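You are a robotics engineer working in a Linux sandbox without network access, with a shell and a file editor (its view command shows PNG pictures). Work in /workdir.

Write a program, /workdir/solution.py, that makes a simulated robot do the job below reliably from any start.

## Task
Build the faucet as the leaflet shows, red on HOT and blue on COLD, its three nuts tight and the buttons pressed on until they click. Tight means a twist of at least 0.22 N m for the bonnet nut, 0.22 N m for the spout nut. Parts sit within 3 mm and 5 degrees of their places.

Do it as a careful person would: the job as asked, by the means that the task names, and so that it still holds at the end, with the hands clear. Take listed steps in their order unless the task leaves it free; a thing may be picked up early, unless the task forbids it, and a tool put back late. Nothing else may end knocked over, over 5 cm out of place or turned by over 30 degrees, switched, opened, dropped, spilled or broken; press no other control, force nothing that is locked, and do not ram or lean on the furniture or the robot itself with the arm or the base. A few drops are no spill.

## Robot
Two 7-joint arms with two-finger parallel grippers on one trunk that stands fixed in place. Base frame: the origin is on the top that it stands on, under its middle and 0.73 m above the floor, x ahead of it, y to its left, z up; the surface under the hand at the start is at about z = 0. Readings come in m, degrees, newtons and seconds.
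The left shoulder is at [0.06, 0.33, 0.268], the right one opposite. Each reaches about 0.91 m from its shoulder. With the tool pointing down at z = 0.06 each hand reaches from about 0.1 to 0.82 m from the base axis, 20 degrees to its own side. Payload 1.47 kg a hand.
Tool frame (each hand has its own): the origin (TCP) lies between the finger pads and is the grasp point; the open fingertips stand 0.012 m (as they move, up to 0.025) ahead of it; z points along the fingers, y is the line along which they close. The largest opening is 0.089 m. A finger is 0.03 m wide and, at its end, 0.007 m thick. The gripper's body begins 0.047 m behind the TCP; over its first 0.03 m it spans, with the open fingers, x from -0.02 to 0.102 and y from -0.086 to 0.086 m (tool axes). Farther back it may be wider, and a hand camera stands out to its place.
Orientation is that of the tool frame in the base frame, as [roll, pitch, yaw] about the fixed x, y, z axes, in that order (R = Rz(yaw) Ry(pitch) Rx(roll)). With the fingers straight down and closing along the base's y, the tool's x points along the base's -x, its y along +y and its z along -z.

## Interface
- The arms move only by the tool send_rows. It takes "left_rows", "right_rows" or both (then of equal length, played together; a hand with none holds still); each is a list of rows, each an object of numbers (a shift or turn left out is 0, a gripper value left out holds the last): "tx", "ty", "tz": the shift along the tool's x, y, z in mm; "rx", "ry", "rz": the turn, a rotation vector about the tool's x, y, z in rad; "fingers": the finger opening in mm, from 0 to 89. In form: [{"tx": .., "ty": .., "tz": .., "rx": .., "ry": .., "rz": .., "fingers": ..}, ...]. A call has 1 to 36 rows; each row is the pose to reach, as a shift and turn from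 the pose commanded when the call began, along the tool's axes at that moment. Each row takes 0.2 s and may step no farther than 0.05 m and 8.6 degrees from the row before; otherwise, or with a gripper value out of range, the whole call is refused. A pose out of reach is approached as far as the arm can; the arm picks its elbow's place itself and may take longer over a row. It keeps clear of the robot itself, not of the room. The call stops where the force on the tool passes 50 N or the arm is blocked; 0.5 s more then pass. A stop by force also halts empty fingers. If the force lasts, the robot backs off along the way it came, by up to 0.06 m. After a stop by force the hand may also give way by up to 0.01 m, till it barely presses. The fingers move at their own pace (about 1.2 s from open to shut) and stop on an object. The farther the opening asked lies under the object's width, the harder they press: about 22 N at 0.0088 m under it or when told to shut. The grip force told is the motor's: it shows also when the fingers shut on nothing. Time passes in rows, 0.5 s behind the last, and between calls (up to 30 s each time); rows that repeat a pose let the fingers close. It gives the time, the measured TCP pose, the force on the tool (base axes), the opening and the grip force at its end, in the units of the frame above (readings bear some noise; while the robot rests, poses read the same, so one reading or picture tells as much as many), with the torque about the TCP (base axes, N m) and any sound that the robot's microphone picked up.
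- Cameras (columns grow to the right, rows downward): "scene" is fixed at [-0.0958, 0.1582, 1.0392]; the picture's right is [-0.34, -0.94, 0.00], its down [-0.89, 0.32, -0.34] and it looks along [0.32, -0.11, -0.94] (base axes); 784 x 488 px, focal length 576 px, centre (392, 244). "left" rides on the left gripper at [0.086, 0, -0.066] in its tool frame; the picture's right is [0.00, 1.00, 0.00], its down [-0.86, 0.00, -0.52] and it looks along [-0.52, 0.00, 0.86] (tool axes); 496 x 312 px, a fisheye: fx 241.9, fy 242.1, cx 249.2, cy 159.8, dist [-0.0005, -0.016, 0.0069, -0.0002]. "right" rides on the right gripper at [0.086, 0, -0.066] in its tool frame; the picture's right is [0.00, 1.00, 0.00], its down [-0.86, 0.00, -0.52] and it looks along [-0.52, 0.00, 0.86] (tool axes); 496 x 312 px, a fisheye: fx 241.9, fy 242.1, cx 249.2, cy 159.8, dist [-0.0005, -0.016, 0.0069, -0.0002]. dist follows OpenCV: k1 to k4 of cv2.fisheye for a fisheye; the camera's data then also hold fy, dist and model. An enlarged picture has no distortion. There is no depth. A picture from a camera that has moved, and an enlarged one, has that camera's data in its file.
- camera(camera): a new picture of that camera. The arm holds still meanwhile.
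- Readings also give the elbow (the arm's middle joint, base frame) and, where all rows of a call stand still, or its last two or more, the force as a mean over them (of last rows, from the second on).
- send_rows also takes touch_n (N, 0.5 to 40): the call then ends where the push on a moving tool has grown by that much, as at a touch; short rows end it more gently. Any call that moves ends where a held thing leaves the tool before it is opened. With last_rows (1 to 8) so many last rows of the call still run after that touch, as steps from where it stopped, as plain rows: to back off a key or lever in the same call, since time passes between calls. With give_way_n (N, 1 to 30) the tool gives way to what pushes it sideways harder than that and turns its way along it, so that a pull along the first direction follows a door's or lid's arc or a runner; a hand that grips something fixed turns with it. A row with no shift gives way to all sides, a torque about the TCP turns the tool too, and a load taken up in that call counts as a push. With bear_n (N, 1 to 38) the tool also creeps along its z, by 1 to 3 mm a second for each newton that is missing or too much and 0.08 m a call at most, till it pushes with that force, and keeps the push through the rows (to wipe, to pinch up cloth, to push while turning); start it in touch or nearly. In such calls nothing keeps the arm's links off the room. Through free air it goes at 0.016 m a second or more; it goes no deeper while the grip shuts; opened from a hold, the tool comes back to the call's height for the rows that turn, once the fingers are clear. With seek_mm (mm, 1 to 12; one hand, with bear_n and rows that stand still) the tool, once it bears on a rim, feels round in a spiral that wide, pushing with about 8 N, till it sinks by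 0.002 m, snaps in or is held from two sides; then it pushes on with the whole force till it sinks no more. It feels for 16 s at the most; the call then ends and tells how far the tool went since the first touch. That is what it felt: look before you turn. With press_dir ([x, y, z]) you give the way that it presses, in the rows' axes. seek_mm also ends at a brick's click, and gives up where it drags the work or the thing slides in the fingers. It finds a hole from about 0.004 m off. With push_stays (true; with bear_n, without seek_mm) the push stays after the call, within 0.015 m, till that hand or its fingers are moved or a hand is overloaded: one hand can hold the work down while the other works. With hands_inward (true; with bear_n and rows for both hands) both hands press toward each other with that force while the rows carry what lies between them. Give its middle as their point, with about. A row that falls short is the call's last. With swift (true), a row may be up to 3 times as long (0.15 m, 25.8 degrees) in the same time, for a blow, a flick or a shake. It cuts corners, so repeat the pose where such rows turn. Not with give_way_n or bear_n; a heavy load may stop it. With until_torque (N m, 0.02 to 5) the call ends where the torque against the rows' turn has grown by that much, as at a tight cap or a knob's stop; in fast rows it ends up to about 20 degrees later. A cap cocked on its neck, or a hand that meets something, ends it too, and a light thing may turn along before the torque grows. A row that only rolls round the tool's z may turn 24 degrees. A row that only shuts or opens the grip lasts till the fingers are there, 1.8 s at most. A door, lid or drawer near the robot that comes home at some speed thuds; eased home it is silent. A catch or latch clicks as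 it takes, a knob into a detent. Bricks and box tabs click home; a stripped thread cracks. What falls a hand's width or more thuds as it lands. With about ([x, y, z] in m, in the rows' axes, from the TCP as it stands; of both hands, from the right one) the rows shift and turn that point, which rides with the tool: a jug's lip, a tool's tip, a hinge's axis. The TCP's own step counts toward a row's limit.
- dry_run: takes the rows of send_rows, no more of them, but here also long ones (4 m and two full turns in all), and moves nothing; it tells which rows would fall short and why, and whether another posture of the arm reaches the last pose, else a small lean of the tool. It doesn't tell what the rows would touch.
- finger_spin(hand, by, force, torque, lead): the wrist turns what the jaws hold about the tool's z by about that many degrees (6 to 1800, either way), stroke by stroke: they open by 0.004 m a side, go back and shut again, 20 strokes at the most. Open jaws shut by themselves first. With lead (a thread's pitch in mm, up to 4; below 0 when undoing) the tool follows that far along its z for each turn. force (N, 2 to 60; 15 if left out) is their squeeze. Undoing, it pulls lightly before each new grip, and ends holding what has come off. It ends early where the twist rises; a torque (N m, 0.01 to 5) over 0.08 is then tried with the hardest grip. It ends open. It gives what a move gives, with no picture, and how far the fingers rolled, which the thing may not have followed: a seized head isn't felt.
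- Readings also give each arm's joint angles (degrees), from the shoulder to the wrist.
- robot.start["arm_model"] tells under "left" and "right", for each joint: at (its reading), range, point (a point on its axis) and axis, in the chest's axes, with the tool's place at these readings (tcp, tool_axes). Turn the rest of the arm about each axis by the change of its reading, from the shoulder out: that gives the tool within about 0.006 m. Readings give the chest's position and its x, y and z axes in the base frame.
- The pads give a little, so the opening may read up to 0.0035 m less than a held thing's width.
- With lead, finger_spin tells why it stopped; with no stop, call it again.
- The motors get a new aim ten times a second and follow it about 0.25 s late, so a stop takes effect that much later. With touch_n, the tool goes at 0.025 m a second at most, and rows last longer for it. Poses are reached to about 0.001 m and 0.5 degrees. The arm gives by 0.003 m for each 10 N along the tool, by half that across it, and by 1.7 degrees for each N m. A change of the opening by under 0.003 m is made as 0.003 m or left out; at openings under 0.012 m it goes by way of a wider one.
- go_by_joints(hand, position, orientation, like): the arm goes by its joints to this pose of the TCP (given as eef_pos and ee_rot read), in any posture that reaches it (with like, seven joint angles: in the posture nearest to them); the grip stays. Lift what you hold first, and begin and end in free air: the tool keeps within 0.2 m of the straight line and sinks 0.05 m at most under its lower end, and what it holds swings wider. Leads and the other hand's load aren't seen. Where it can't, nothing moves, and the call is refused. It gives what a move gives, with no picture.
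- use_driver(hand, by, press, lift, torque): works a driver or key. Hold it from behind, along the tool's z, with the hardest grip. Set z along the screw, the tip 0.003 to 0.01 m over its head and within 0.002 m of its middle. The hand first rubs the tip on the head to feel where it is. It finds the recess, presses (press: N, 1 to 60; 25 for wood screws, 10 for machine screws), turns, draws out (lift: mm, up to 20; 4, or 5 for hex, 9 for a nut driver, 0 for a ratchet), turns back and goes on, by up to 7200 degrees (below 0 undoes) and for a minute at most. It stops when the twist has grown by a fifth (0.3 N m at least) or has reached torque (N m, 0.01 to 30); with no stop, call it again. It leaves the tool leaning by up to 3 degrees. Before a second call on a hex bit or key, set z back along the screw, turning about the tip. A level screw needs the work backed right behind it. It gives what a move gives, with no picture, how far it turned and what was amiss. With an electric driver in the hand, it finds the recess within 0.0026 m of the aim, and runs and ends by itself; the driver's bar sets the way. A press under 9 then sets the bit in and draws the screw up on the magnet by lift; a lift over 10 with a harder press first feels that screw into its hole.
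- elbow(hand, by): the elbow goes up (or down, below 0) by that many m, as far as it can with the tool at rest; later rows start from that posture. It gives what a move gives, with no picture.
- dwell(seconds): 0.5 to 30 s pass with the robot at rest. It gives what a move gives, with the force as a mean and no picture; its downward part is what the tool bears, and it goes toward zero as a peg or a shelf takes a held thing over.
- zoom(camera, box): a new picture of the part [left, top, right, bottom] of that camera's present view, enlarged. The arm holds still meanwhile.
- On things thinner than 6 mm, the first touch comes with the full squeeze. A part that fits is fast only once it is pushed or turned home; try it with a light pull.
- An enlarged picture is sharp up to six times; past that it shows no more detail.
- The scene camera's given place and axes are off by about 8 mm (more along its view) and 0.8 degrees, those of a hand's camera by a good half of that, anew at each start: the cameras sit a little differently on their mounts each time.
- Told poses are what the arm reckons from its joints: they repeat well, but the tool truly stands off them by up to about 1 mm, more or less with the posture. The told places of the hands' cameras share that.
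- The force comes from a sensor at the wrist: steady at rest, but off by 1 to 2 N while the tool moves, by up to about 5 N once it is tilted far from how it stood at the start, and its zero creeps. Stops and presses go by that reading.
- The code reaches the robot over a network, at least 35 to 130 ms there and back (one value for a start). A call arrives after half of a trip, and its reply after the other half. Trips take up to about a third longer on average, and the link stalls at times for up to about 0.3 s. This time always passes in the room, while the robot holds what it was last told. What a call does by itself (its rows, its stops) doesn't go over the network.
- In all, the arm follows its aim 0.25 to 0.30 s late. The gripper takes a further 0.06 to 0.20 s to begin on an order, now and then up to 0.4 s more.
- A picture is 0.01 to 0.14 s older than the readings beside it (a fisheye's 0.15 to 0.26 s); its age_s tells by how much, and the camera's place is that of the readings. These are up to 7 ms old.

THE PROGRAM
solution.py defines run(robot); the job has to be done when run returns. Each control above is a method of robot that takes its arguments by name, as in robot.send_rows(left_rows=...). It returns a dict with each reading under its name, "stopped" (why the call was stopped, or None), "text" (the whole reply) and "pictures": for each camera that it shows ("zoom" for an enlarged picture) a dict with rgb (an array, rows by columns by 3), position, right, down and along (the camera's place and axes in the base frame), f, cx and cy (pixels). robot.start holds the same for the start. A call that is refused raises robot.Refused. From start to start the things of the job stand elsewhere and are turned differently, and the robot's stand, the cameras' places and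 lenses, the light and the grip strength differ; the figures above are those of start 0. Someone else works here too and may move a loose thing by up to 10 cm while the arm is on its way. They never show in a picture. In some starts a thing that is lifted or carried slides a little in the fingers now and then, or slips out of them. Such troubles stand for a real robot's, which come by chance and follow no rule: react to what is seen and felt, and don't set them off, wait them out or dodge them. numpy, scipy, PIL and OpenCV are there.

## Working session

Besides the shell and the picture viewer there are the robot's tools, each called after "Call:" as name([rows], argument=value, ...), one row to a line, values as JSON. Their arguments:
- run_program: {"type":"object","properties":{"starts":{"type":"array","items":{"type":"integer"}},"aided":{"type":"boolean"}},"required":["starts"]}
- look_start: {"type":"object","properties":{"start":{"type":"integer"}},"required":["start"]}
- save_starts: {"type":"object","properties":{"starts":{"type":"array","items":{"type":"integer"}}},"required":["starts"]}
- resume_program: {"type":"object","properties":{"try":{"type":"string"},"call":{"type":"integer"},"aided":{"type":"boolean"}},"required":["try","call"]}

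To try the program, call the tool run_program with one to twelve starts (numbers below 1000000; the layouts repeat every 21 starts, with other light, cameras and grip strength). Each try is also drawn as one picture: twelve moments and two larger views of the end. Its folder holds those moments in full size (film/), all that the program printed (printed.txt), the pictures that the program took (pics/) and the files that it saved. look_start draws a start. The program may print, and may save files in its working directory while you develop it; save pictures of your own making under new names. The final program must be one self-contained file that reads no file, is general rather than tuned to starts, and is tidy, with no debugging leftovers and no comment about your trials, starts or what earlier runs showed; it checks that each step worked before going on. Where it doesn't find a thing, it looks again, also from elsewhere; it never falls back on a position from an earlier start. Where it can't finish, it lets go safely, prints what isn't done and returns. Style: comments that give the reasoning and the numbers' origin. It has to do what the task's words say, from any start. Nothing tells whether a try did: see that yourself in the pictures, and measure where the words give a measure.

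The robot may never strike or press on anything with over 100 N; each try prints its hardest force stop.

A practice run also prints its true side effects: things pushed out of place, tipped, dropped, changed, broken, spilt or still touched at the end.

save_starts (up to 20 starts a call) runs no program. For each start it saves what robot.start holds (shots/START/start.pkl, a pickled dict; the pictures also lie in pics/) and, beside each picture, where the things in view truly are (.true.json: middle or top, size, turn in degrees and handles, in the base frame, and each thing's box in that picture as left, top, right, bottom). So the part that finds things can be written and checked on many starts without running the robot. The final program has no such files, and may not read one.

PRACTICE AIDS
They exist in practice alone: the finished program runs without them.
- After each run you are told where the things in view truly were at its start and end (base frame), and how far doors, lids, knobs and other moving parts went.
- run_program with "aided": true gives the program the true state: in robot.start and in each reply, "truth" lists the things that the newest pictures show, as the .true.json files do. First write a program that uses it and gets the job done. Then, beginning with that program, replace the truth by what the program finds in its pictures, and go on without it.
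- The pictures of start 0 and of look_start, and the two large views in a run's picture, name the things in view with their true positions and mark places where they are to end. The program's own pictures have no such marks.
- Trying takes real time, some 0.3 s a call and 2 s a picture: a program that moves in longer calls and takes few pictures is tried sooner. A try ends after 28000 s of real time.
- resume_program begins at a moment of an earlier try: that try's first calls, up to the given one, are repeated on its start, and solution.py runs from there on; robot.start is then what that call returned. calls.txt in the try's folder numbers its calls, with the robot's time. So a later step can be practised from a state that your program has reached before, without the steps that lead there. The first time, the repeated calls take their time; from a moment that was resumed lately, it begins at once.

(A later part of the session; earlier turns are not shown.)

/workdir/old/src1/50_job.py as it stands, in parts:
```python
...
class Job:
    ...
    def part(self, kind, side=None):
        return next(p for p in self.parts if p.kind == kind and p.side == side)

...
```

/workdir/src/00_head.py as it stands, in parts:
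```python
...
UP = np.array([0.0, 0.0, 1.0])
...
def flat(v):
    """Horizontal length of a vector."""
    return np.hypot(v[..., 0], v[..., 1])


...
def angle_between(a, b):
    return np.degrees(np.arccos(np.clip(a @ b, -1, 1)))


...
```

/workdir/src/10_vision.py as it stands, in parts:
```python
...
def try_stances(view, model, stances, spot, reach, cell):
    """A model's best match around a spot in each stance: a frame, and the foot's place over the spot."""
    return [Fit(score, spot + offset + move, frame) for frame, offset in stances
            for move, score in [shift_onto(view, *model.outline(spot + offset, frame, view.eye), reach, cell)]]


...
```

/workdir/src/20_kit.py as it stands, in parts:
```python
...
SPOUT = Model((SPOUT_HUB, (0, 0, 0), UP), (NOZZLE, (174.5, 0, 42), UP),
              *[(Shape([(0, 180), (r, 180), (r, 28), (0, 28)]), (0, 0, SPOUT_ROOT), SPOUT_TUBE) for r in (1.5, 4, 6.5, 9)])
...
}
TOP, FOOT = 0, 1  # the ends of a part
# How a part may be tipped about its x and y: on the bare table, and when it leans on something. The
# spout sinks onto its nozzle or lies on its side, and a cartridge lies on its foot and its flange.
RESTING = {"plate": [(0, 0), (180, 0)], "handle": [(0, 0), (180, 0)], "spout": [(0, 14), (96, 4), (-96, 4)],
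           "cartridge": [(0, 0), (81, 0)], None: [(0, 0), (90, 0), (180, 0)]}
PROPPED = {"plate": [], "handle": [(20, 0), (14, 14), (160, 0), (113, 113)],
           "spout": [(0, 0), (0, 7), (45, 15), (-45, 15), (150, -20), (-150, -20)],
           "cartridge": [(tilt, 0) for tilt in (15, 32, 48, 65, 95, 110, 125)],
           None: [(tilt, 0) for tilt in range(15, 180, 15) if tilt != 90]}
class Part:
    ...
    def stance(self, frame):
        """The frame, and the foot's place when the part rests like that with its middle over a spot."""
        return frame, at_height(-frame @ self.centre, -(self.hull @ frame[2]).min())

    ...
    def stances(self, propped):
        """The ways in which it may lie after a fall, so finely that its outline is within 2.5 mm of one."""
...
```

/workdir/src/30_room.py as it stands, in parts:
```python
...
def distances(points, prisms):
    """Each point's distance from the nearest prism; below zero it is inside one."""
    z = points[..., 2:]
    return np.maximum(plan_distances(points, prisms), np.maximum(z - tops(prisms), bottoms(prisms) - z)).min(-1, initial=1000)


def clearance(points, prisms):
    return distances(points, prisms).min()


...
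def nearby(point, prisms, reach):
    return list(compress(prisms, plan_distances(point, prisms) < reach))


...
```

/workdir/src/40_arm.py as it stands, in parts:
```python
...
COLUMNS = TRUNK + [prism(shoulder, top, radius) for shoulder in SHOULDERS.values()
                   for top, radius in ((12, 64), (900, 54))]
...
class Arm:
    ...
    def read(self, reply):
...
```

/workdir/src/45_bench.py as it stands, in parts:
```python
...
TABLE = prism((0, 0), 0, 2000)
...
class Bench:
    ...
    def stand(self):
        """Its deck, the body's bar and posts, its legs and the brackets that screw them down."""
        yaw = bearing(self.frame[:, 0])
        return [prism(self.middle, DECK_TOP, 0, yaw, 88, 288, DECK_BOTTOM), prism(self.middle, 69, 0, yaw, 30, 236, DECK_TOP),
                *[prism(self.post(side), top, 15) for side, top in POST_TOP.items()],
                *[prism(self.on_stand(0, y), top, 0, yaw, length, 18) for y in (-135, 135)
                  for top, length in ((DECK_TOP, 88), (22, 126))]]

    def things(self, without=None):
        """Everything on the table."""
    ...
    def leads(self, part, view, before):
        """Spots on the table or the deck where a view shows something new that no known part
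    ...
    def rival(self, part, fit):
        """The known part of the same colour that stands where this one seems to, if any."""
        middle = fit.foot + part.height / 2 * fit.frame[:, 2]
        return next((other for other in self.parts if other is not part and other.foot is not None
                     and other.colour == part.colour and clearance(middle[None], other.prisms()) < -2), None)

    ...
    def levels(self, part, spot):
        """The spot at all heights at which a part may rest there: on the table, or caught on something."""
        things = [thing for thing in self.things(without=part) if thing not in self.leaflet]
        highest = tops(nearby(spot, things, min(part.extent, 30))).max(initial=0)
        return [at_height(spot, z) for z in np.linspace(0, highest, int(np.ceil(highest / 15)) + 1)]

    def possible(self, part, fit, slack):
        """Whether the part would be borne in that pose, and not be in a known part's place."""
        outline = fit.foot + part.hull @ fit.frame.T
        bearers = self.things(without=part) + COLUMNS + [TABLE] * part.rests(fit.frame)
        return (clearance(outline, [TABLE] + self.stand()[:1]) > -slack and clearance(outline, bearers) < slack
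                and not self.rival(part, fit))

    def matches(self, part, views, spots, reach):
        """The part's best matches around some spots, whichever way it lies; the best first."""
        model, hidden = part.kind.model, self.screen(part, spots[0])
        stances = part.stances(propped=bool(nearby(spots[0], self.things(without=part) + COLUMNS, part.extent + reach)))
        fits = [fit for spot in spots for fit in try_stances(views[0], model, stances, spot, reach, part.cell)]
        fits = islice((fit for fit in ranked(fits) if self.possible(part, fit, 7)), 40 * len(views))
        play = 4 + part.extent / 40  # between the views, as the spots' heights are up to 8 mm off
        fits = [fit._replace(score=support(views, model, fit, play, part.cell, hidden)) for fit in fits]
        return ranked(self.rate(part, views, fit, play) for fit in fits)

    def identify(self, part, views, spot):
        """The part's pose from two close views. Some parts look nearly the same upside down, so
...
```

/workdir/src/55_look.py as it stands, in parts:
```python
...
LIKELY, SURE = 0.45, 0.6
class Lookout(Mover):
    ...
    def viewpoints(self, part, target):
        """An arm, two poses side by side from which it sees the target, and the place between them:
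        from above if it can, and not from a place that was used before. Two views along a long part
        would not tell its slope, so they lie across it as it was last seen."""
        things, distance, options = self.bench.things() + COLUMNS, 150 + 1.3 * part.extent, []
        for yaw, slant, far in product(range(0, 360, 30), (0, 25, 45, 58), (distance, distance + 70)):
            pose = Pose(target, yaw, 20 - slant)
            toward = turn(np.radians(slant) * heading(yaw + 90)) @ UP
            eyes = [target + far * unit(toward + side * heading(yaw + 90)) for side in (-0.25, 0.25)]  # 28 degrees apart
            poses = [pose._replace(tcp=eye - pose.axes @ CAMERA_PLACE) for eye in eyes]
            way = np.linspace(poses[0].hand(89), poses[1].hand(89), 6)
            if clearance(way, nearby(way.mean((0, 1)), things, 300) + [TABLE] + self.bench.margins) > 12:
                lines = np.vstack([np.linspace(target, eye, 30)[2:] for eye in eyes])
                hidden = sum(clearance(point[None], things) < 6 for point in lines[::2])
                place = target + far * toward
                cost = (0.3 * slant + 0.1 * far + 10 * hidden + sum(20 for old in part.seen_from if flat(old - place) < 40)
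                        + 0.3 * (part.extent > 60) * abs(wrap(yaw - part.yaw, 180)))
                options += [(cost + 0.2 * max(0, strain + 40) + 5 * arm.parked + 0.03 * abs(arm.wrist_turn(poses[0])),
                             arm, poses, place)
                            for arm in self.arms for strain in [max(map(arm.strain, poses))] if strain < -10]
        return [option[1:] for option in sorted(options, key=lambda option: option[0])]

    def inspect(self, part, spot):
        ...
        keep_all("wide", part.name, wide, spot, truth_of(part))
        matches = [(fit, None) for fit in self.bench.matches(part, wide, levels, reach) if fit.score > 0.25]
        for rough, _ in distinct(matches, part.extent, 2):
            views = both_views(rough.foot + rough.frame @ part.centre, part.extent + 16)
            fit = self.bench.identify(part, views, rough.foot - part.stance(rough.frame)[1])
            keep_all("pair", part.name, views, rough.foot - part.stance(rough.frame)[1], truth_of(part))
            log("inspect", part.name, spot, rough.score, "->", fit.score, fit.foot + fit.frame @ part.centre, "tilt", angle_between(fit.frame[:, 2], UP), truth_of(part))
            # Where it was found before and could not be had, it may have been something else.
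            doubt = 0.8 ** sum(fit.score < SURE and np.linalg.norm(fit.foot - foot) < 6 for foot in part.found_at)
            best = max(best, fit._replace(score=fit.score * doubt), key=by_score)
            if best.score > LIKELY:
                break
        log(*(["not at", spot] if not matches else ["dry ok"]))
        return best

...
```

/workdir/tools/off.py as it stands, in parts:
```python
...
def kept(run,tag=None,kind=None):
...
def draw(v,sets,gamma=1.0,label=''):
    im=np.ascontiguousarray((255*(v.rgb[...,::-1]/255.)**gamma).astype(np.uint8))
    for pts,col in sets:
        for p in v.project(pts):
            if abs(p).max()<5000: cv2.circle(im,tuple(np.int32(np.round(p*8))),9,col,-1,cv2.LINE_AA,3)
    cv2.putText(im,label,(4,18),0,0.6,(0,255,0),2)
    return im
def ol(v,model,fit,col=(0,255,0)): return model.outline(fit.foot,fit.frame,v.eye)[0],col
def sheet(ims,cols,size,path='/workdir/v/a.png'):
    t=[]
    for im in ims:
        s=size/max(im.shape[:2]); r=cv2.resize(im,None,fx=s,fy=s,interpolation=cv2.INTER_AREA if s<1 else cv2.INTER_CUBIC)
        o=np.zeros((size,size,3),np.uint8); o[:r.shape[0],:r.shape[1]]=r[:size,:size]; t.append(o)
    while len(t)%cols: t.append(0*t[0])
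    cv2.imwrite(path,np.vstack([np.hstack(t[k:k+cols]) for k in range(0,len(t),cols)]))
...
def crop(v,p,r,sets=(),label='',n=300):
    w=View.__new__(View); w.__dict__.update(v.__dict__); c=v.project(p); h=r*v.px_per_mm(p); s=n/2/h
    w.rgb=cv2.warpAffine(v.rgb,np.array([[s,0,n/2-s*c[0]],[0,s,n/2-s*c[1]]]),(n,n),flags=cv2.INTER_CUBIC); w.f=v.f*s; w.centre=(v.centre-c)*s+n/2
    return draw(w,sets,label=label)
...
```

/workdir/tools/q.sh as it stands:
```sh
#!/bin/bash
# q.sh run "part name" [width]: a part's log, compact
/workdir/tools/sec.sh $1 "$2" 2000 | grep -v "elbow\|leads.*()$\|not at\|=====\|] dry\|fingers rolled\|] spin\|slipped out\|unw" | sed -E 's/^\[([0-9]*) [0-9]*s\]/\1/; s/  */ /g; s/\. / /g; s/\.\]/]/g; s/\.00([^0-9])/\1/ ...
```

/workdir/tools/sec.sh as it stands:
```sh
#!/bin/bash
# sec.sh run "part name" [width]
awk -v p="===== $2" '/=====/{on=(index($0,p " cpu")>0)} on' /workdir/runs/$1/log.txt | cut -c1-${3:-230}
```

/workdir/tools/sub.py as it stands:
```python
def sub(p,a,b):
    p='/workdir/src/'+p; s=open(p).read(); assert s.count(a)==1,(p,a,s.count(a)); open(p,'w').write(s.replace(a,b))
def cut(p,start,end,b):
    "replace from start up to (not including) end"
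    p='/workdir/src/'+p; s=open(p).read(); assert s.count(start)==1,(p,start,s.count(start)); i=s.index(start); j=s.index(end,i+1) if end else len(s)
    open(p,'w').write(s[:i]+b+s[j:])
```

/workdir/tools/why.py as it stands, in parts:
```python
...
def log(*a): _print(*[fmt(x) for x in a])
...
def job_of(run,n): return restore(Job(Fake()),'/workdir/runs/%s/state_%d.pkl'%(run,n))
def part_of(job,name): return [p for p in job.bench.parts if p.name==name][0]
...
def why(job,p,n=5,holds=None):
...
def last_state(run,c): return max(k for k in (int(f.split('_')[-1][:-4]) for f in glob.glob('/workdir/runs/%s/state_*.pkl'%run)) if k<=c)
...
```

Call:
run_program(starts=[126,127,128,129,130,132], aided=true)

```text
start 126: the program ran to its end; ended at 3763 s after 2117 calls; force stops 0; side effects: faucet diverter on the floor; picture: runs/053_start126/film.png
truly, at the start (base frame, m): cover plate middle [0.233, -0.082, 0.007], turned -91.0 degrees; valve seal middle [0.166, -0.141, 0.007], turned -103.0 degrees; hot cartridge middle [0.175, 0.144, 0.037], turned -93.0 degrees; valve shroud middle [0.323, -0.246, 0.025], turned -92.0 degrees; cross handle middle [0.406, 0.142, 0.008], turned -70.0 degrees; valve seal middle [0.246, -0.347, 0.007], turned -120.0 degrees; cold cartridge middle [0.18, 0.244, 0.037], turned -93.0 degrees; valve shroud middle [0.332, -0.381, 0.025], turned -93.0 degrees; cross handle middle [0.383, 0.272, 0.008], turned -47.0 degrees; spray diverter middle [0.177, 0.194, 0.022], turned -93.0 degrees; bearing ring middle [0.52, -0.258, 0.004], turned -72.0 degrees; swivel spout middle [0.395, 0.381, 0.056], turned -101.0 degrees; bonnet nut middle [0.251, 0.164, 0.009], turned -97.0 degrees; hot button middle [0.389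, -0.373, 0.006], turned -124.0 degrees; bonnet nut middle [0.315, 0.174, 0.009], turned -68.0 degrees; cold button middle [0.398, -0.217, 0.006], turned -121.0 degrees
truly, at the end (base frame, m): cover plate middle [0.361, -0.051, 0.07], turned -90.0 degrees; valve seal middle [0.36, 0.051, 0.08], turned -122.0 degrees; hot cartridge middle [0.36, 0.051, 0.119], turned 5.0 degrees; valve shroud middle [0.36, 0.051, 0.102], turned -128.0 degrees; cross handle middle [0.36, -0.152, 0.135], turned -90.0 degrees; valve seal middle [0.36, -0.151, 0.08], turned -22.0 degrees; cold cartridge middle [0.36, -0.152, 0.119], turned -117.0 degrees; valve shroud middle [0.36, -0.152, 0.102], turned 16.0 degrees; cross handle middle [0.36, 0.052, 0.135], turned 179.0 degrees; spray diverter middle [-0.175, -0.044, -0.724], turned -163.0 degrees; bearing ring middle [0.36, -0.05, 0.081], turned 102.0 degrees; swivel spout middle [0.278, -0.047, 0.127], turned -92.0 degrees; bonnet nut middle [0.36, 0.052, 0.109], turned -180.0 degrees; hot button middle [0.36, 0.051, 0.149], turned 37.0 degrees; bonnet nut middle [0.36, -0.152, 0.109], turned -109.0 degrees; cold button middle [0.36, -0.152, 0.149], turned -87.0 degrees
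Trouble with the plate: it slipped out of the fingers
Trouble with the diverter: it slipped out of the fingers
Trouble with the diverter: no hand can get there
Trouble with the diverter: no hand can get there
Trouble with the diverter: it is not where it was seen
Trouble with the cold seal: it slipped out of the fingers
Trouble with the hot cartridge: it slipped out of the fingers
Trouble with the hot bonnet nut: it slipped out of the fingers
Trouble with the hot shroud: it slipped out of the fingers
Trouble with the hot shroud: the fingers met something on their way to it
Trouble with the hot handle: it slipped out of the fingers
Trouble with the hot handle: it slipped out of the fingers
Trouble with the cold handle: it slipped out of the fingers
Trouble with the hot button: it is not where it was seen
Trouble with the hot button: it slipped out of the fingers
Trouble with the cold button: it slipped out of the fingers
Not done: diverter

start 127: the program ran to its end; ended at 2116 s after 965 calls; force stops 0; side effects: none; picture: runs/053_start127/film.png
truly, at the start (base frame, m): cover plate middle [0.223, 0.018, 0.007], turned -76.0 degrees; valve seal middle [0.089, -0.14, 0.007], turned -87.0 degrees; hot cartridge middle [0.155, 0.222, 0.037], turned -104.0 degrees; valve shroud middle [0.259, -0.172, 0.025], turned -69.0 degrees; cross handle middle [0.389, 0.096, 0.008], turned -95.0 degrees; valve seal middle [0.148, -0.224, 0.007], turned -108.0 degrees; cold cartridge middle [0.179, 0.32, 0.037], turned -104.0 degrees; valve shroud middle [0.194, -0.311, 0.025], turned -105.0 degrees; cross handle middle [0.459, 0.294, 0.008], turned -32.0 degrees; spray diverter middle [0.167, 0.271, 0.022], turned -104.0 degrees; bearing ring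 middle [0.425, -0.289, 0.004], turned -70.0 degrees; swivel spout middle [0.378, 0.409, 0.056], turned -90.0 degrees; bonnet nut middle [0.262, 0.211, 0.009], turned -114.0 degrees; hot button middle [0.335, -0.24, 0.006], turned -83.0 degrees; bonnet nut middle [0.261, 0.275, 0.009], turned -85.0 degrees; cold button middle [0.4, -0.108, 0.006], turned -81.0 degrees
truly, at the end (base frame, m): cover plate middle [0.31, -0.001, 0.07], turned -90.0 degrees; valve seal middle [0.309, -0.102, 0.08], turned -123.0 degrees; hot cartridge middle [0.31, 0.102, 0.119], turned -103.0 degrees; valve shroud middle [0.31, -0.102, 0.102], turned 65.0 degrees; cross handle middle [0.31, -0.102, 0.135], turned -91.0 degrees; valve seal middle [0.309, 0.103, 0.08], turned -29.0 degrees; cold cartridge middle [0.31, -0.102, 0.119], turned -159.0 degrees; valve shroud middle [0.31, 0.103, 0.102], turned -65.0 degrees; cross handle middle [0.31, 0.102, 0.135], turned -90.0 degrees; spray diverter middle [0.31, 0.0, 0.116], turned -37.0 degrees; bearing ring middle [0.31, 0.0, 0.081], turned -42.0 degrees; swivel spout middle [0.228, 0.0, 0.127], turned -91.0 degrees; bonnet nut middle [0.31, 0.102, 0.109], turned 100.0 degrees; hot button middle [0.31, 0.102, 0.149], turned -49.0 degrees; bonnet nut middle [0.496, 0.026, 0.02], turned -79.0 degrees; cold button middle [0.31, -0.102, 0.149], turned -63.0 degrees
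Trouble with the plate: it slipped out of the fingers
Trouble with the diverter: it slipped out of the fingers
Trouble with the hot seal: it slipped out of the fingers
Trouble with the hot bonnet nut: it slipped out of the fingers
Trouble with the cold bonnet nut: it slipped out of the fingers
Trouble with the cold bonnet nut: the fingers did not close on it
Trouble with the cold bonnet nut: no hand can get there
Trouble with the cold bonnet nut: no hand can get there
Trouble with the spout: it slipped out of the fingers
Trouble with the hot handle: it slipped out of the fingers
Trouble with the hot button: it slipped out of the fingers
Not done: cold bonnet nut

start 128: the program ran to its end; ended at 5774 s after 2214 calls; force stops 0; side effects: faucet bell1 was dropped, not set down; faucet spout was dropped, not set down; faucet nut1 was dropped, not set down; faucet nut0 was dropped, not set down; faucet handle1 was dropped, not set down; picture: runs/053_start128/film.png
truly, at the start (base frame, m): cover plate middle [0.249, -0.087, 0.007], turned -119.0 degrees; valve seal middle [0.235, -0.245, 0.007], turned -82.0 degrees; hot cartridge middle [0.201, 0.153, 0.037], turned -105.0 degrees; valve shroud middle [0.295, -0.269, 0.025], turned -86.0 degrees; cross handle middle [0.403, 0.135, 0.008], turned -43.0 degrees; valve seal middle [0.167, -0.273, 0.007], turned -79.0 degrees; cold cartridge middle [0.226, 0.25, 0.037], turned -105.0 degrees; valve shroud middle [0.315, -0.372, 0.025], turned -114.0 degrees; cross handle middle [0.5, 0.163, 0.008], turned -69.0 degrees; spray diverter middle [0.213, 0.201, 0.022], turned -105.0 degrees; bearing ring middle [0.457, -0.365, 0.004], turned -78.0 degrees; swivel spout middle [0.28, 0.342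, 0.056], turned -100.0 degrees; bonnet nut middle [0.306, 0.138, 0.009], turned -86.0 degrees; hot button middle [0.355, -0.31, 0.006], turned -124.0 degrees; bonnet nut middle [0.306, 0.24, 0.009], turned -74.0 degrees; cold button middle [0.413, -0.253, 0.006], turned -57.0 degrees
truly, at the end (base frame, m): cover plate middle [0.36, -0.05, 0.07], turned -90.0 degrees; valve seal middle [0.36, -0.152, 0.08], turned 167.0 degrees; hot cartridge middle [0.36, 0.052, 0.119], turned 93.0 degrees; valve shroud middle [0.36, 0.052, 0.102], turned -48.0 degrees; cross handle middle [0.36, -0.151, 0.135], turned -90.0 degrees; valve seal middle [0.36, 0.052, 0.08], turned 23.0 degrees; cold cartridge middle [0.36, -0.151, 0.119], turned -135.0 degrees; valve shroud middle [0.36, -0.151, 0.102], turned -8.0 degrees; cross handle middle [0.361, 0.052, 0.135], turned -90.0 degrees; spray diverter middle [0.36, -0.05, 0.116], turned -133.0 degrees; bearing ring middle [0.36, -0.05, 0.081], turned -32.0 degrees; swivel spout middle [0.277, 0.018, 0.055], turned -12.0 degrees; bonnet nut middle [0.36, -0.152, 0.109], turned 129.0 degrees; hot button middle [0.36, 0.052, 0.149], turned -126.0 degrees; bonnet nut middle [0.36, 0.052, 0.109], turned -152.0 degrees; cold button middle [0.511, -0.807, 0.008], turned -81.0 degrees
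Trouble with the plate: it slipped out of the fingers
Trouble with the cold seal: it slipped out of the fingers
Trouble with the hot cartridge: it slipped out of the fingers
Trouble with the hot cartridge: the hands cannot meet
Trouble with the ring: it slipped out of the fingers
Trouble with the hot bonnet nut: it slipped out of the fingers
Trouble with the cold bonnet nut: it slipped out of the fingers
Trouble with the spout: it slipped out of the fingers
Trouble with the spout: it is nowhere to be seen
Trouble with the spout: it is nowhere to be seen
Trouble with the spout: it is nowhere to be seen
Trouble with the cold shroud: it slipped out of the fingers
Trouble with the hot handle: it slipped out of the fingers
Trouble with the hot button: it slipped out of the fingers
Trouble with the cold button: it slipped out of the fingers
Trouble with the cold button: it is not where it was seen
Trouble with the cold button: no hand can get there
Trouble with the cold button: it is nowhere to be seen
Not done: spout, spout nut, cold button

start 129: the program ran to its end; ended at 3133 s after 1747 calls; force stops 0; side effects: none; picture: runs/053_start129/film.png
truly, at the start (base frame, m): cover plate middle [0.221, -0.075, 0.007], turned -110.0 degrees; valve seal middle [0.108, -0.133, 0.007], turned -126.0 degrees; hot cartridge middle [0.191, 0.173, 0.037], turned -107.0 degrees; valve shroud middle [0.333, -0.265, 0.025], turned -87.0 degrees; cross handle middle [0.448, 0.072, 0.008], turned -36.0 degrees; valve seal middle [0.194, -0.295, 0.007], turned -91.0 degrees; cold cartridge middle [0.22, 0.269, 0.037], turned -107.0 degrees; valve shroud middle [0.327, -0.346, 0.025], turned -71.0 degrees; cross handle middle [0.429, 0.238, 0.008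], turned -71.0 degrees; spray diverter middle [0.205, 0.221, 0.022], turned -107.0 degrees; bearing ring middle [0.525, -0.343, 0.004], turned -73.0 degrees; swivel spout middle [0.382, 0.363, 0.056], turned -77.0 degrees; bonnet nut middle [0.312, 0.159, 0.009], turned -73.0 degrees; hot button middle [0.464, -0.251, 0.006], turned -119.0 degrees; bonnet nut middle [0.304, 0.241, 0.009], turned -69.0 degrees; cold button middle [0.404, -0.219, 0.006], turned -83.0 degrees
truly, at the end (base frame, m): cover plate middle [0.36, -0.05, 0.07], turned -90.0 degrees; valve seal middle [0.36, -0.152, 0.08], turned 138.0 degrees; hot cartridge middle [0.36, 0.052, 0.119], turned -105.0 degrees; valve shroud middle [0.36, -0.151, 0.102], turned -57.0 degrees; cross handle middle [0.36, 0.051, 0.135], turned 0.0 degrees; valve seal middle [0.38, -0.014, 0.007], turned -21.0 degrees; cold cartridge middle [0.36, -0.152, 0.119], turned 70.0 degrees; valve shroud middle [0.361, 0.052, 0.102], turned 34.0 degrees; cross handle middle [0.36, -0.152, 0.135], turned -92.0 degrees; spray diverter middle [0.36, -0.049, 0.116], turned 18.0 degrees; bearing ring middle [0.36, -0.05, 0.081], turned 43.0 degrees; swivel spout middle [0.278, -0.048, 0.127], turned -92.0 degrees; bonnet nut middle [0.36, -0.152, 0.109], turned 148.0 degrees; hot button middle [0.36, 0.052, 0.149], turned -82.0 degrees; bonnet nut middle [0.36, 0.052, 0.109], turned -106.0 degrees; cold button middle [0.36, -0.152, 0.149], turned 56.0 degrees
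Trouble with the plate: it slipped out of the fingers
Trouble with the diverter: it slipped out of the fingers
Trouble with the hot seal: it slipped out of the fingers
Trouble with the hot seal: no hand can get there
Trouble with the hot seal: no hand can get there
Trouble with the hot seal: no hand can get there
Trouble with the cold seal: it slipped out of the fingers
Trouble with the cold cartridge: it slipped out of the fingers
Trouble with the cold cartridge: the hands cannot meet
Trouble with the hot bonnet nut: it slipped out of the fingers
Trouble with the cold bonnet nut: it slipped out of the fingers
Trouble with the spout: it slipped out of the fingers
Trouble with the hot handle: it slipped out of the fingers
Trouble with the cold handle: it slipped out of the fingers
Trouble with the cold handle: the fingers did not close on it
Trouble with the hot button: it slipped out of the fingers
Not done: hot seal

start 130: the program ran to its end; ended at 1793 s after 889 calls; force stops 0; side effects: none; picture: runs/053_start130/film.png
truly, at the start (base frame, m): cover plate middle [0.157, -0.025, 0.007], turned -73.0 degrees; valve seal middle [0.194, -0.207, 0.007], turned -128.0 degrees; hot cartridge middle [0.162, 0.202, 0.037], turned -95.0 degrees; valve shroud middle [0.251, -0.209, 0.025], turned -89.0 degrees; cross handle middle [0.406, 0.173, 0.008], turned -70.0 degrees; valve seal middle [0.145, -0.225, 0.007], turned -85.0 degrees; cold cartridge middle [0.17, 0.302, 0.037], turned -95.0 degrees; valve shroud middle [0.277, -0.311, 0.025], turned -101.0 degrees; cross handle middle [0.406, 0.284, 0.008], turned -20.0 degrees; spray diverter middle [0.166, 0.252, 0.022], turned -95.0 degrees; bearing ring middle [0.413, -0.201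, 0.004], turned -119.0 degrees; swivel spout middle [0.27, 0.39, 0.056], turned -90.0 degrees; bonnet nut middle [0.237, 0.2, 0.009], turned -105.0 degrees; hot button middle [0.424, -0.266, 0.006], turned -106.0 degrees; bonnet nut middle [0.257, 0.298, 0.009], turned -93.0 degrees; cold button middle [0.4, -0.104, 0.006], turned -118.0 degrees
truly, at the end (base frame, m): cover plate middle [0.311, 0.001, 0.07], turned -90.0 degrees; valve seal middle [0.31, 0.103, 0.08], turned 30.0 degrees; hot cartridge middle [0.31, 0.102, 0.119], turned -124.0 degrees; valve shroud middle [0.311, 0.102, 0.102], turned -59.0 degrees; cross handle middle [0.311, -0.103, 0.135], turned 180.0 degrees; valve seal middle [0.309, -0.102, 0.08], turned -59.0 degrees; cold cartridge middle [0.31, -0.102, 0.119], turned -138.0 degrees; valve shroud middle [0.311, -0.102, 0.102], turned -66.0 degrees; cross handle middle [0.31, 0.102, 0.135], turned -90.0 degrees; spray diverter middle [0.31, 0.0, 0.116], turned -126.0 degrees; bearing ring middle [0.31, 0.0, 0.081], turned -91.0 degrees; swivel spout middle [0.228, 0.002, 0.127], turned -92.0 degrees; bonnet nut middle [0.461, 0.016, 0.009], turned 115.0 degrees; hot button middle [0.31, 0.102, 0.149], turned -56.0 degrees; bonnet nut middle [0.31, 0.102, 0.109], turned -142.0 degrees; cold button middle [0.311, -0.102, 0.15], turned 122.0 degrees
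Trouble with the plate: it slipped out of the fingers
Trouble with the hot seal: it slipped out of the fingers
Trouble with the hot cartridge: it slipped out of the fingers
Trouble with the cold bonnet nut: it slipped out of the fingers
Trouble with the cold bonnet nut: no hand can get there
Trouble with the cold bonnet nut: no hand can get there
Trouble with the cold bonnet nut: no hand can get there
Trouble with the spout nut: it slipped out of the fingers
Trouble with the spout nut: it is not where it was seen
Trouble with the cold button: it slipped out of the fingers
Not done: cold bonnet nut

start 132: the program ran to its end; ended at 4870 s after 1570 calls; force stops 0; side effects: faucet nut0 was dropped, not set down; faucet handle0 was dropped, not set down; faucet spout was dropped, not set down; faucet bell1 was dropped, not set down; faucet cover was dropped, not set down; picture: runs/053_start132/film.png
truly, at the start (base frame, m): cover plate middle [0.21, -0.071, 0.007], turned -117.0 degrees; valve seal middle [0.25, -0.239, 0.007], turned -106.0 degrees; hot cartridge middle [0.185, 0.166, 0.037], turned -120.0 degrees; valve shroud middle [0.34, -0.247, 0.025], turned -116.0 degrees; cross handle middle [0.459, 0.16, 0.008], turned -89.0 degrees; valve seal middle [0.206, -0.228, 0.007], turned -112.0 degrees; cold cartridge middle [0.236, 0.252, 0.037], turned -120.0 degrees; valve shroud middle [0.336, -0.36, 0.025], turned -72.0 degrees; cross handle middle [0.487, 0.251, 0.008], turned -22.0 degrees; spray diverter middle [0.211, 0.209, 0.022], turned -120.0 degrees; bearing ring middle [0.461, -0.372, 0.004], turned -100.0 degrees; swivel spout middle [0.37, 0.384, 0.056], turned -90.0 degrees; bonnet nut middle [0.319, 0.167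, 0.009], turned -104.0 degrees; hot button middle [0.484, -0.288, 0.006], turned -96.0 degrees; bonnet nut middle [0.311, 0.265, 0.009], turned -82.0 degrees; cold button middle [0.483, -0.229, 0.006], turned -114.0 degrees
truly, at the end (base frame, m): cover plate middle [0.36, -0.049, 0.07], turned 90.0 degrees; valve seal middle [0.36, 0.052, 0.08], turned -62.0 degrees; hot cartridge middle [0.36, 0.052, 0.119], turned -110.0 degrees; valve shroud middle [0.36, 0.052, 0.102], turned -11.0 degrees; cross handle middle [0.36, -0.152, 0.135], turned 0.0 degrees; valve seal middle [0.361, -0.152, 0.08], turned -116.0 degrees; cold cartridge middle [0.36, -0.152, 0.119], turned -155.0 degrees; valve shroud middle [0.36, -0.152, 0.102], turned 129.0 degrees; cross handle middle [0.36, 0.052, 0.135], turned -1.0 degrees; spray diverter middle [0.36, -0.051, 0.116], turned -126.0 degrees; bearing ring middle [0.36, -0.05, 0.081], turned 25.0 degrees; swivel spout middle [0.281, -0.018, 0.055], turned 27.0 degrees; bonnet nut middle [0.36, -0.152, 0.109], turned -149.0 degrees; hot button middle [0.36, 0.052, 0.149], turned -111.0 degrees; bonnet nut middle [0.36, 0.052, 0.109], turned 153.0 degrees; cold button middle [0.36, -0.152, 0.149], turned -28.0 degrees
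Trouble with the plate: it slipped out of the fingers
Trouble with the diverter: it slipped out of the fingers
Trouble with the hot bonnet nut: it slipped out of the fingers
Trouble with the cold bonnet nut: it slipped out of the fingers
Trouble with the spout: it slipped out of the fingers
Trouble with the spout: it is nowhere to be seen
Trouble with the spout: it is nowhere to be seen
Trouble with the spout: it is nowhere to be seen
Trouble with the cold shroud: it slipped out of the fingers
Trouble with the hot handle: it slipped out of the fingers
Trouble with the cold handle: it slipped out of the fingers
Trouble with the cold handle: the fingers did not close on it
Trouble with the cold button: it slipped out of the fingers
Not done: spout, spout nut
```

```bash
cd /workdir; tools/q.sh 053_start130 "cold bonnet nut" 200 | head -30; tools/q.sh 053_start127 "cold bonnet nut" 200 | head -40; grep -a "refit" runs/053_start1{27,30}/log.txt
```

```text
476 plan left ([246 196 107] -15 -8 -0) end 0 pitch 8 20
479 look 0.78 [237 199 0.2] off [0.5 0.1 0.2] yaw 0 0.00
482 gripped 38 21 [0.7 0.4 0.3]
485 FORCED 12 17 [315 -17 171]
486 DROPPED [316 -45 171] ([316 -45 199] -39 -8.10 -0.10)
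496 inspect [316 -45 77] 0.32 -> 0.49 [310 -0.9 90] tilt 2.01 (([460 16 9] 0 115 0) ([310 102 109] 101 -142 0))
505 inspect [310 -0.9 81] 0.42 -> 0.53 [311 -2.2 78] tilt 3.67 (([460 16 9] 0 115 0) ([310 102 109] 101 -142 0))
505 PRINT Trouble with the: no hand can get there
515 inspect [311 -2.2 77] 0.46 -> 0.60 [311 -1.2 77] tilt 2.06 (([460 16 9] 0 115 0) ([310 102 109] 101 -142 0))
524 inspect [311 -1.2 68] 0.42 -> 0.60 [310 -1.4 79] tilt 5.64 (([460 16 9] 0 115 0) ([310 102 109] 101 -142 0))
524 PRINT Trouble with the: no hand can get there
533 inspect [310 -1.4 77] 0.48 -> 0.57 [309 -1.7 75] tilt 3.79 (([460 16 9] 0 115 0) ([310 102 109] 101 -142 0))
536 inspect [310 -1.4 77] 0.28 -> 0.58 [310 -1 76] tilt 3.09 (([460 16 9] 0 115 0) ([310 102 109] 101 -142 0))
545 inspect [310 -1 67] 0.47 -> 0.61 [309 1.3 79] tilt 4.19 (([460 16 9] 0 115 0) ([310 102 109] 101 -142 0))
545 PRINT Trouble with the: no hand can get there
546 FAILED (([460 16 9] 0 115 0) ([310 102 109] 101 -142 0))
550 plan left ([280 270 107] -15 -16 -0) end 0 pitch 16 17
553 look 0.84 [261 275 0.1] off [1 -0.5 0.1] yaw 0 0.00
556 gripped 38 27 [0.6 0.1 1.4]
559 FORCED 14 20 [352 11 160]
560 DROPPED [345 -16 160] ([344 -15 189] -50 -16 0.10)
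570 inspect [345 -16 77] 0.52 -> 0.67 [309 -1.3 86] tilt 2.96 (([310 102 109] 101 100 0) ([496 26 20] -5 -79 123))
571 plan left ([311 -6.2 188] -75 -2.95 -0.28) end 0 pitch 0 47
574 look 0.64 [311 -3.8 78] off [1.6 -2.9 -0] yaw -0.02 -0.02
577 gripped 28 27 [1.4 0.3 1.4]
579 PRINT Trouble with the: the fingers did not close on it
588 inspect [311 -4.2 77] 0.41 -> 0.57 [309 -0.4 78] tilt 6.03 (([310 102 109] 101 100 0) ([496 26 20] -5 -79 123))
597 inspect [309 -0.4 68] 0.35 -> 0.56 [309 -0.5 78] tilt 5.45 (([310 102 109] 101 100 0) ([496 26 20] -5 -79 123))
597 PRINT Trouble with the: no hand can get there
606 inspect [309 -0.4 77] 0.44 -> 0.60 [311 -1 80] tilt 5.41 (([310 102 109] 101 100 0) ([496 26 20] -5 -79 123))
615 inspect [311 -1 70] 0.48 -> 0.60 [312 -0.4 76] tilt 3.79 (([310 102 109] 101 100 0) ([496 26 20] -5 -79 123))
615 PRINT Trouble with the: no hand can get there
616 FAILED (([310 102 109] 101 100 0) ([496 26 20] -5 -79 123))
runs/053_start127/log.txt:[104 125s] refit 0.64 [497.7  -1.1   0.3] 5.91 8
runs/053_start130/log.txt:[107 125s] refit 0.69 [495.5  76.3   0.2] -0.34 8
```

```bash
cd /workdir; tools/q.sh 053_start128 "spout" 170 | grep -v "leads\|not at" | head -24; tools/q.sh 053_start132 "spout" 170 | grep -v "leads\|not at" | head -14; cat > /tmp/t.py <<'E'
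exec(open('/workdir/tools/why.py').read())
ims=[]
for r in ('053_start128','053_start132'):
    K=[k for k in kept(r,'wide','spout')][:2]+[k for k in kept(r,'pair','spout')][:2]
    ims+=[draw(k[2],[],label=k[0]) for k in K]
sheet(ims,4,380)
E
python3 /tmp/t.py
```

```text
563 plan left ([292 344 165] -12 -8 0) end 0 pitch 8 17
566 look 0.65 [361 328 14] off [-0.6 -0.4 -0.2] yaw 170 168
569 gripped 17 28 [-0.3 0.2 -0.4]
572 FORCED 20 22 [361 -48 153]
573 DROPPED [361 -48 148] ([276 -51 204] 2.11 -7.80 -0.10)
578 on post 0.02 [-0.9 -0.5 -2.5] best yaw -177 (([277 18 55] -18 -11 103))
808 PRINT Trouble with the: it is nowhere to be seen
816 on post 0.03 [-0.2 -0.5 5.4] best yaw -177 (([277 18 55] -18 -11 103))
1046 PRINT Trouble with the: it is nowhere to be seen
1050 on post 0.02 [0.3 -0.5 -2.4] best yaw -177 (([277 18 55] -18 -11 103))
1208 inspect [304 33 70] 0.26 -> 0.13 [390 -84 79] tilt 96 (([277 18 55] -18 -11 103))
1256 PRINT Trouble with the: it is nowhere to be seen
1257 FAILED (([277 18 55] -18 -11 103))
513 plan left ([367 383 174] 0 0 0) end 0 pitch 0 19
516 look 0.72 [453 383 14] off [0.6 -0.4 -0.2] yaw 179 180
519 gripped 17 27 [-0.3 -0.7 0.2]
522 FORCED 19 23 [401 -6.8 153]
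523 DROPPED [382 -29 152] ([297 -32 210] 2.10 -0.10 -0.10)
651 inspect [334 -20 0] 0.27 -> 0.29 [459 -124 74] tilt 44 (([281 -18 55] -19 26 104))
654 inspect [334 -20 0] 0.26 -> 0.29 [445 -62 85] tilt 44 (([281 -18 55] -19 26 104))
764 PRINT Trouble with the: it is nowhere to be seen
967 inspect [500 454 0] 0.31 -> 0.14 [612 150 45] tilt 145 (([281 -18 55] -19 26 104))
989 PRINT Trouble with the: it is nowhere to be seen
1075 inspect [359 7.2 77] 0.28 -> 0.26 [385 -44 85] tilt 98 (([281 -18 55] -19 26 104))
1175 inspect [305 -144 0] 0.25 -> 0.26 [337 -132 88] tilt 96 (([281 -18 55] -19 26 104))
1214 PRINT Trouble with the: it is nowhere to be seen
1215 FAILED (([281 -18 55] -19 26 104))
```

View /workdir/v/a.png

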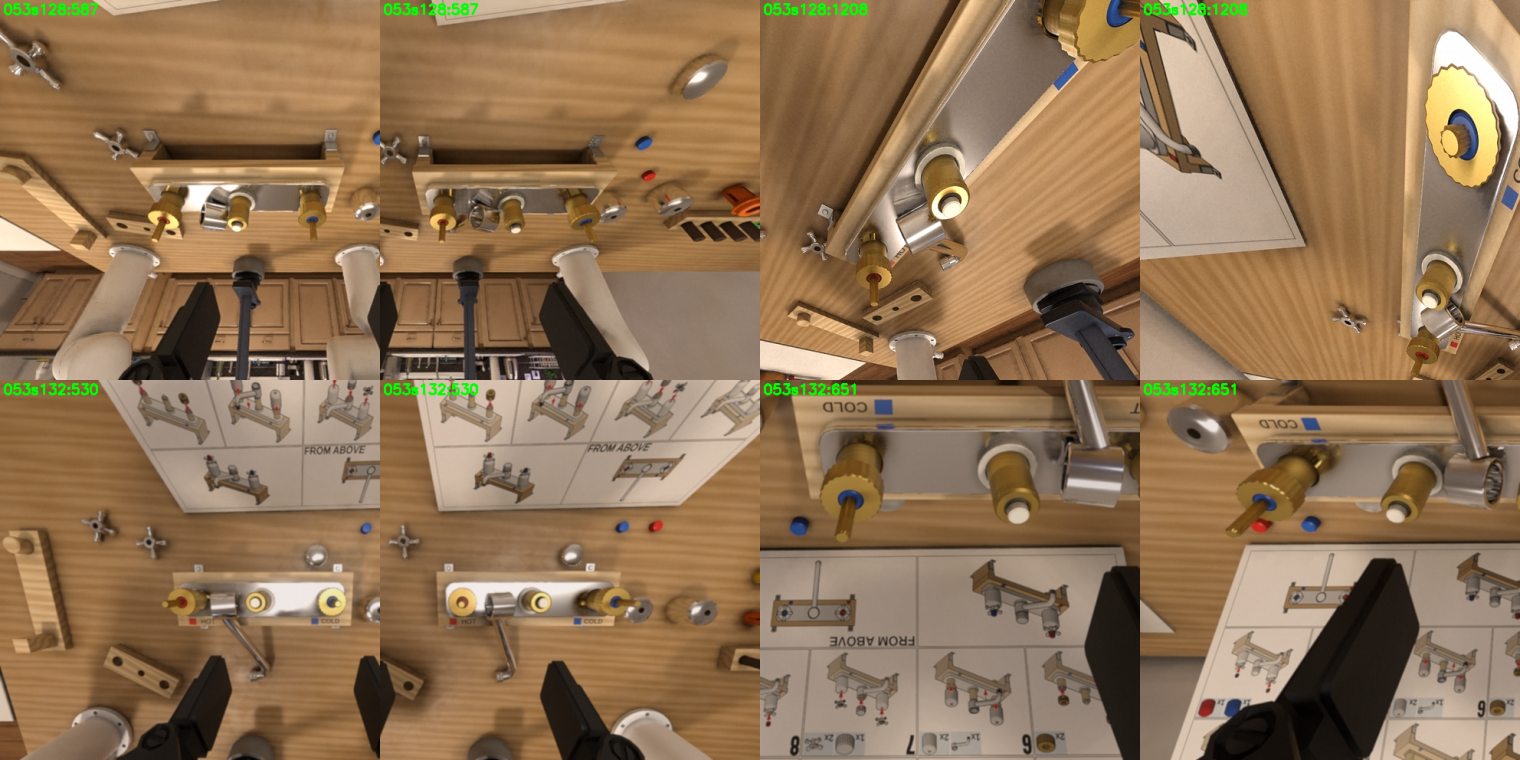

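```bash
cd /workdir; tools/q.sh 053_start126 "diverter" 170 | grep -v "leads\|not at" | head -24; cat > /tmp/e4.py <<'E'
exec(open('tools/sub.py').read())
sub('20_kit.py','''# spout sinks onto its nozzle or lies on its side, and a cartridge lies on its foot and its flange.
''','''# spout sinks onto its nozzle or lies on its side, and a cartridge lies on its foot and its flange.
# With one end on the deck, the spout slopes by about 30 degrees.
''')
sub('20_kit.py','''           "spout": [(0, 0), (0, 7), (45, 15), (-45, 15), (150, -20), (-150, -20)],
''','''           "spout": [(0, 0), (0, 7), (0, 42)]
           + [(side * x, y) for side in (-1, 1) for x, y in ((45, 15), (150, -20), (85, 57), (78, -41))],
''')
sub('45_bench.py','''        return (clearance(outline, [TABLE] + self.stand()[:1]) > -slack and clearance(outline, bearers) < slack
                and not self.rival(part, fit))
''','''        crown = fit.foot + part.height * fit.frame[None, :, 2]
        pierced = part.kind_name in CAPS and clearance(crown, self.stand()) < -slack  # a brass post looks like a nut
        return (clearance(outline, [TABLE] + self.stand()[:1]) > -slack and clearance(outline, bearers) < slack
                and not pierced and not self.rival(part, fit))
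''')
sub('20_kit.py','''TOP, FOOT = 0, 1  # the ends of a part
''','''CAPS = "bonnet nut", "shroud", "spout nut", "handle"  # these go neither into a post nor all the way over it
TOP, FOOT = 0, 1  # the ends of a part
''')
sub('45_bench.py','''        stances = part.stances(propped=bool(nearby(spots[0], self.things(without=part) + COLUMNS, part.extent + reach)))
        fits = [fit for spot in spots for fit in try_stances(views[0], model, stances, spot, reach, part.cell)]
''','''        crowded = bool(nearby(spots[0], self.things(without=part) + COLUMNS, part.extent + reach))
        # A long part that leans on something has its other end down at the table.
        fits = [fit for spot in spots for stances in [part.stances(crowded and (part.extent < 60 or spot[2] < 20))]
                for fit in try_stances(views[0], model, stances, spot, reach, part.cell)]
''')
sub('55_look.py','''        things, distance, options = self.bench.things() + COLUMNS, 150 + 1.3 * part.extent, []
''','''        things, distance, options = self.bench.things() + COLUMNS, 150 + 1.3 * part.extent, []
        screens = [thing for thing in things if clearance(target[None], [thing]) > 2 and part.extent < 60]
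''')
sub('55_look.py','''                hidden = sum(clearance(point[None], things) < 6 for point in lines[::2])
''','''                hidden = np.sum(distances(lines[::2], screens) < 6)
''')
sub('55_look.py','''            doubt = 0.8 ** sum(fit.score < SURE and np.linalg.norm(fit.foot - foot) < 6 for foot in part.found_at)
''','''            doubt = 0.8 ** min(3, sum(fit.score < SURE + 0.1 and flat(fit.foot - foot) < 8 for foot in part.found_at))
''')
E
python3 /tmp/e4.py; cat > /tmp/t.py <<'E'
exec(open('/workdir/tools/why.py').read())
ims=[]
for r,c in (('053_start132',523),('053_start128',573)):
    job=job_of(r,last_state(r,c+1)); p=part_of(job,'spout'); b=job.bench
    K=kept(r,'wide','spout')[:2]; V=[k[2] for k in K]; spot=K[0][3][0]; t=time.time()
    M=b.matches(p,V,b.levels(p,spot),105); log(r,spot,[(m.score,m.foot+m.frame@p.centre,angle_between(m.frame[:,2],UP)) for m in M[:3]],time.time()-t)
    t=time.time(); f=b.identify(p,V,M[0].foot-p.stance(M[0].frame)[1]); log('identify',f.score,f.foot+f.frame@p.centre,angle_between(f.frame[:,2],UP),time.time()-t)
    ims+=[crop(v,f.foot+f.frame@p.centre,130,[ol(v,SPOUT,f)],n=500) for v in V]
    S=[k for k in kept(r,'survey') if int(k[0].split(':')[1])>c][:8]
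    for k in range(0,8,2):
        v=S[k][2]; key=min(job.first_views,key=lambda s:np.linalg.norm(job.first_views[s][0].eye-v.eye)); t=time.time()
        log('  leads',key[1],[l for w,be in zip((S[k][2],S[k+1][2]),job.first_views[key]) for l in b.leads(p,w,be)],time.time()-t)
sheet(ims,4,380)
E
python3 /tmp/t.py
```

```text
221 plan left ([181 175 127] -75 -16 -0) end 0 pitch 16 16
224 look 0.94 [176 194 5.1] off [0.3 -0.2 0.1] yaw 0 0.00
227 gripped 12 27 [0.1 0.1 0.1]
230 FORCED 12 16 [325 -7.1 145]
231 reply (heard: thud)
231 DROPPED [342 -28 144] ([342 -27 194] -74 -16 -0.10)
289 inspect [305 85 0] 0.40 -> 0.26 [309 79 13] tilt 177 (([-175 -44 -724] -732 -163 90))
292 inspect [305 85 0] 0.37 -> 0.28 [307 78 17] tilt 0 (([-175 -44 -724] -732 -163 90))
297 short [2.6 1.1 -3.1] [24 -96 38 136 35 118 48]
328 inspect [359 -49 77] 0.29 -> 0.01 [370 -51 133] tilt 90 (([-175 -44 -724] -732 -163 90))
365 inspect [415 85 5] 0.39 -> 0.17 [411 89 40] tilt 1.10 (([-175 -44 -724] -732 -163 90))
381 inspect [305 -185 5] 0.42 -> 0.22 [309 -176 13] tilt 33 (([-175 -44 -724] -732 -163 90))
384 inspect [305 -185 5] 0.32 -> 0.13 [313 -141 75] tilt 42 (([-175 -44 -724] -732 -163 90))
393 inspect [334 -79 0] 0.28 -> 0.20 [341 -32 80] tilt 34 (([-175 -44 -724] -732 -163 90))
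402 inspect [334 40 0] 0.48 -> 0.36 [357 22 78] tilt 81 (([-175 -44 -724] -732 -163 90))
405 inspect [334 40 0] 0.45 -> 0.39 [386 -8.3 73] tilt 79 (([-175 -44 -724] -732 -163 90))
414 inspect [386 -8.3 63] 0.36 -> 0.25 [380 41 80] tilt 54 (([-175 -44 -724] -732 -163 90))
417 inspect [386 -8.3 63] 0.32 -> 0.25 [379 43 79] tilt 63 (([-175 -44 -724] -732 -163 90))
426 inspect [334 -139 0] 0.36 -> 0.24 [381 -133 85] tilt 75 (([-175 -44 -724] -732 -163 90))
429 inspect [334 -139 0] 0.34 -> 0.31 [348 -109 92] tilt 79 (([-175 -44 -724] -732 -163 90))
440 inspect [419 -179 5] 0.36 -> 0.32 [414 -177 19] tilt 15 (([-175 -44 -724] -732 -163 90))
443 inspect [419 -179 5] 0.34 -> 0.20 [413 -184 13] tilt 19 (([-175 -44 -724] -732 -163 90))
455 inspect [42 249 0] 0.41 -> 0.38 [16 293 8.3] tilt 112 (([-175 -44 -724] -732 -163 90))
458 inspect [42 249 0] 0.30 -> 0.37 [17 292 8.3] tilt 68 (([-175 -44 -724] -732 -163 90))
053_start132 [382.2 -29.3  77. ] ((0.12 [388.3  27.4  98.7] 14.00) (0.11 [375.8  34.5  83.9] 14.00) (0.11 [385.4  30.7  83.9] 14.00)) 59.20
identify 0.14 [385.9  29.8  98.6] 14.00 13.25
  leads (470 110) () 0.12
  leads (470 110) ((0.00 [486.5 300.7   0. ])) 14.31
  leads (200 105) ((0.29 [282.2 -21.5   0. ]) (0.25 [274.9 -19.8   0. ]) (0.00 [157.4 239.1   0. ]) (0.00 [232.3 157.6   0. ])) 56.04
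  leads (335 230) ((0.23 [284.2   5.9   0. ]) (0.00 [229.5 106.    0. ]) (0.25 [289.9  11.8   0. ]) (0.00 [368.9 -70.2  70. ])) 43.97
053_start128 [361.2 -48.8  77. ] ((0.13 [396.6 -85.7  83.9] 14.00) (0.08 [412.7 -52.1  98.7] 14.00) (0.05 [103.6  51.9  98.8] 14.00)) 49.70
identify 0.13 [390.8 -62.8  83.9] 96.46 14.56
  leads (470 110) ((0.00 [389.4 240.2   0. ])) 14.65
  leads (200 105) ((0.37 [289.1  27.6   0. ]) (0.36 [297.1  27.7   0. ]) (0.00 [220.9 140.5   0. ]) (0.00 [141.  316.8   0. ])) 55.08
  leads (335 230) ((0.24 [298.3  49.2   0. ]) (0.01 [335.4 -30.3  70. ]) (0.01 [231.6 128.8   0. ]) (0.06 [533.8 -76.7   0. ]) (0.00 [ 524.3 -316.2    0. ])) 63.94
  leads (470 110) ((0.00 [371.7 388.1   0. ])) 14.45
```

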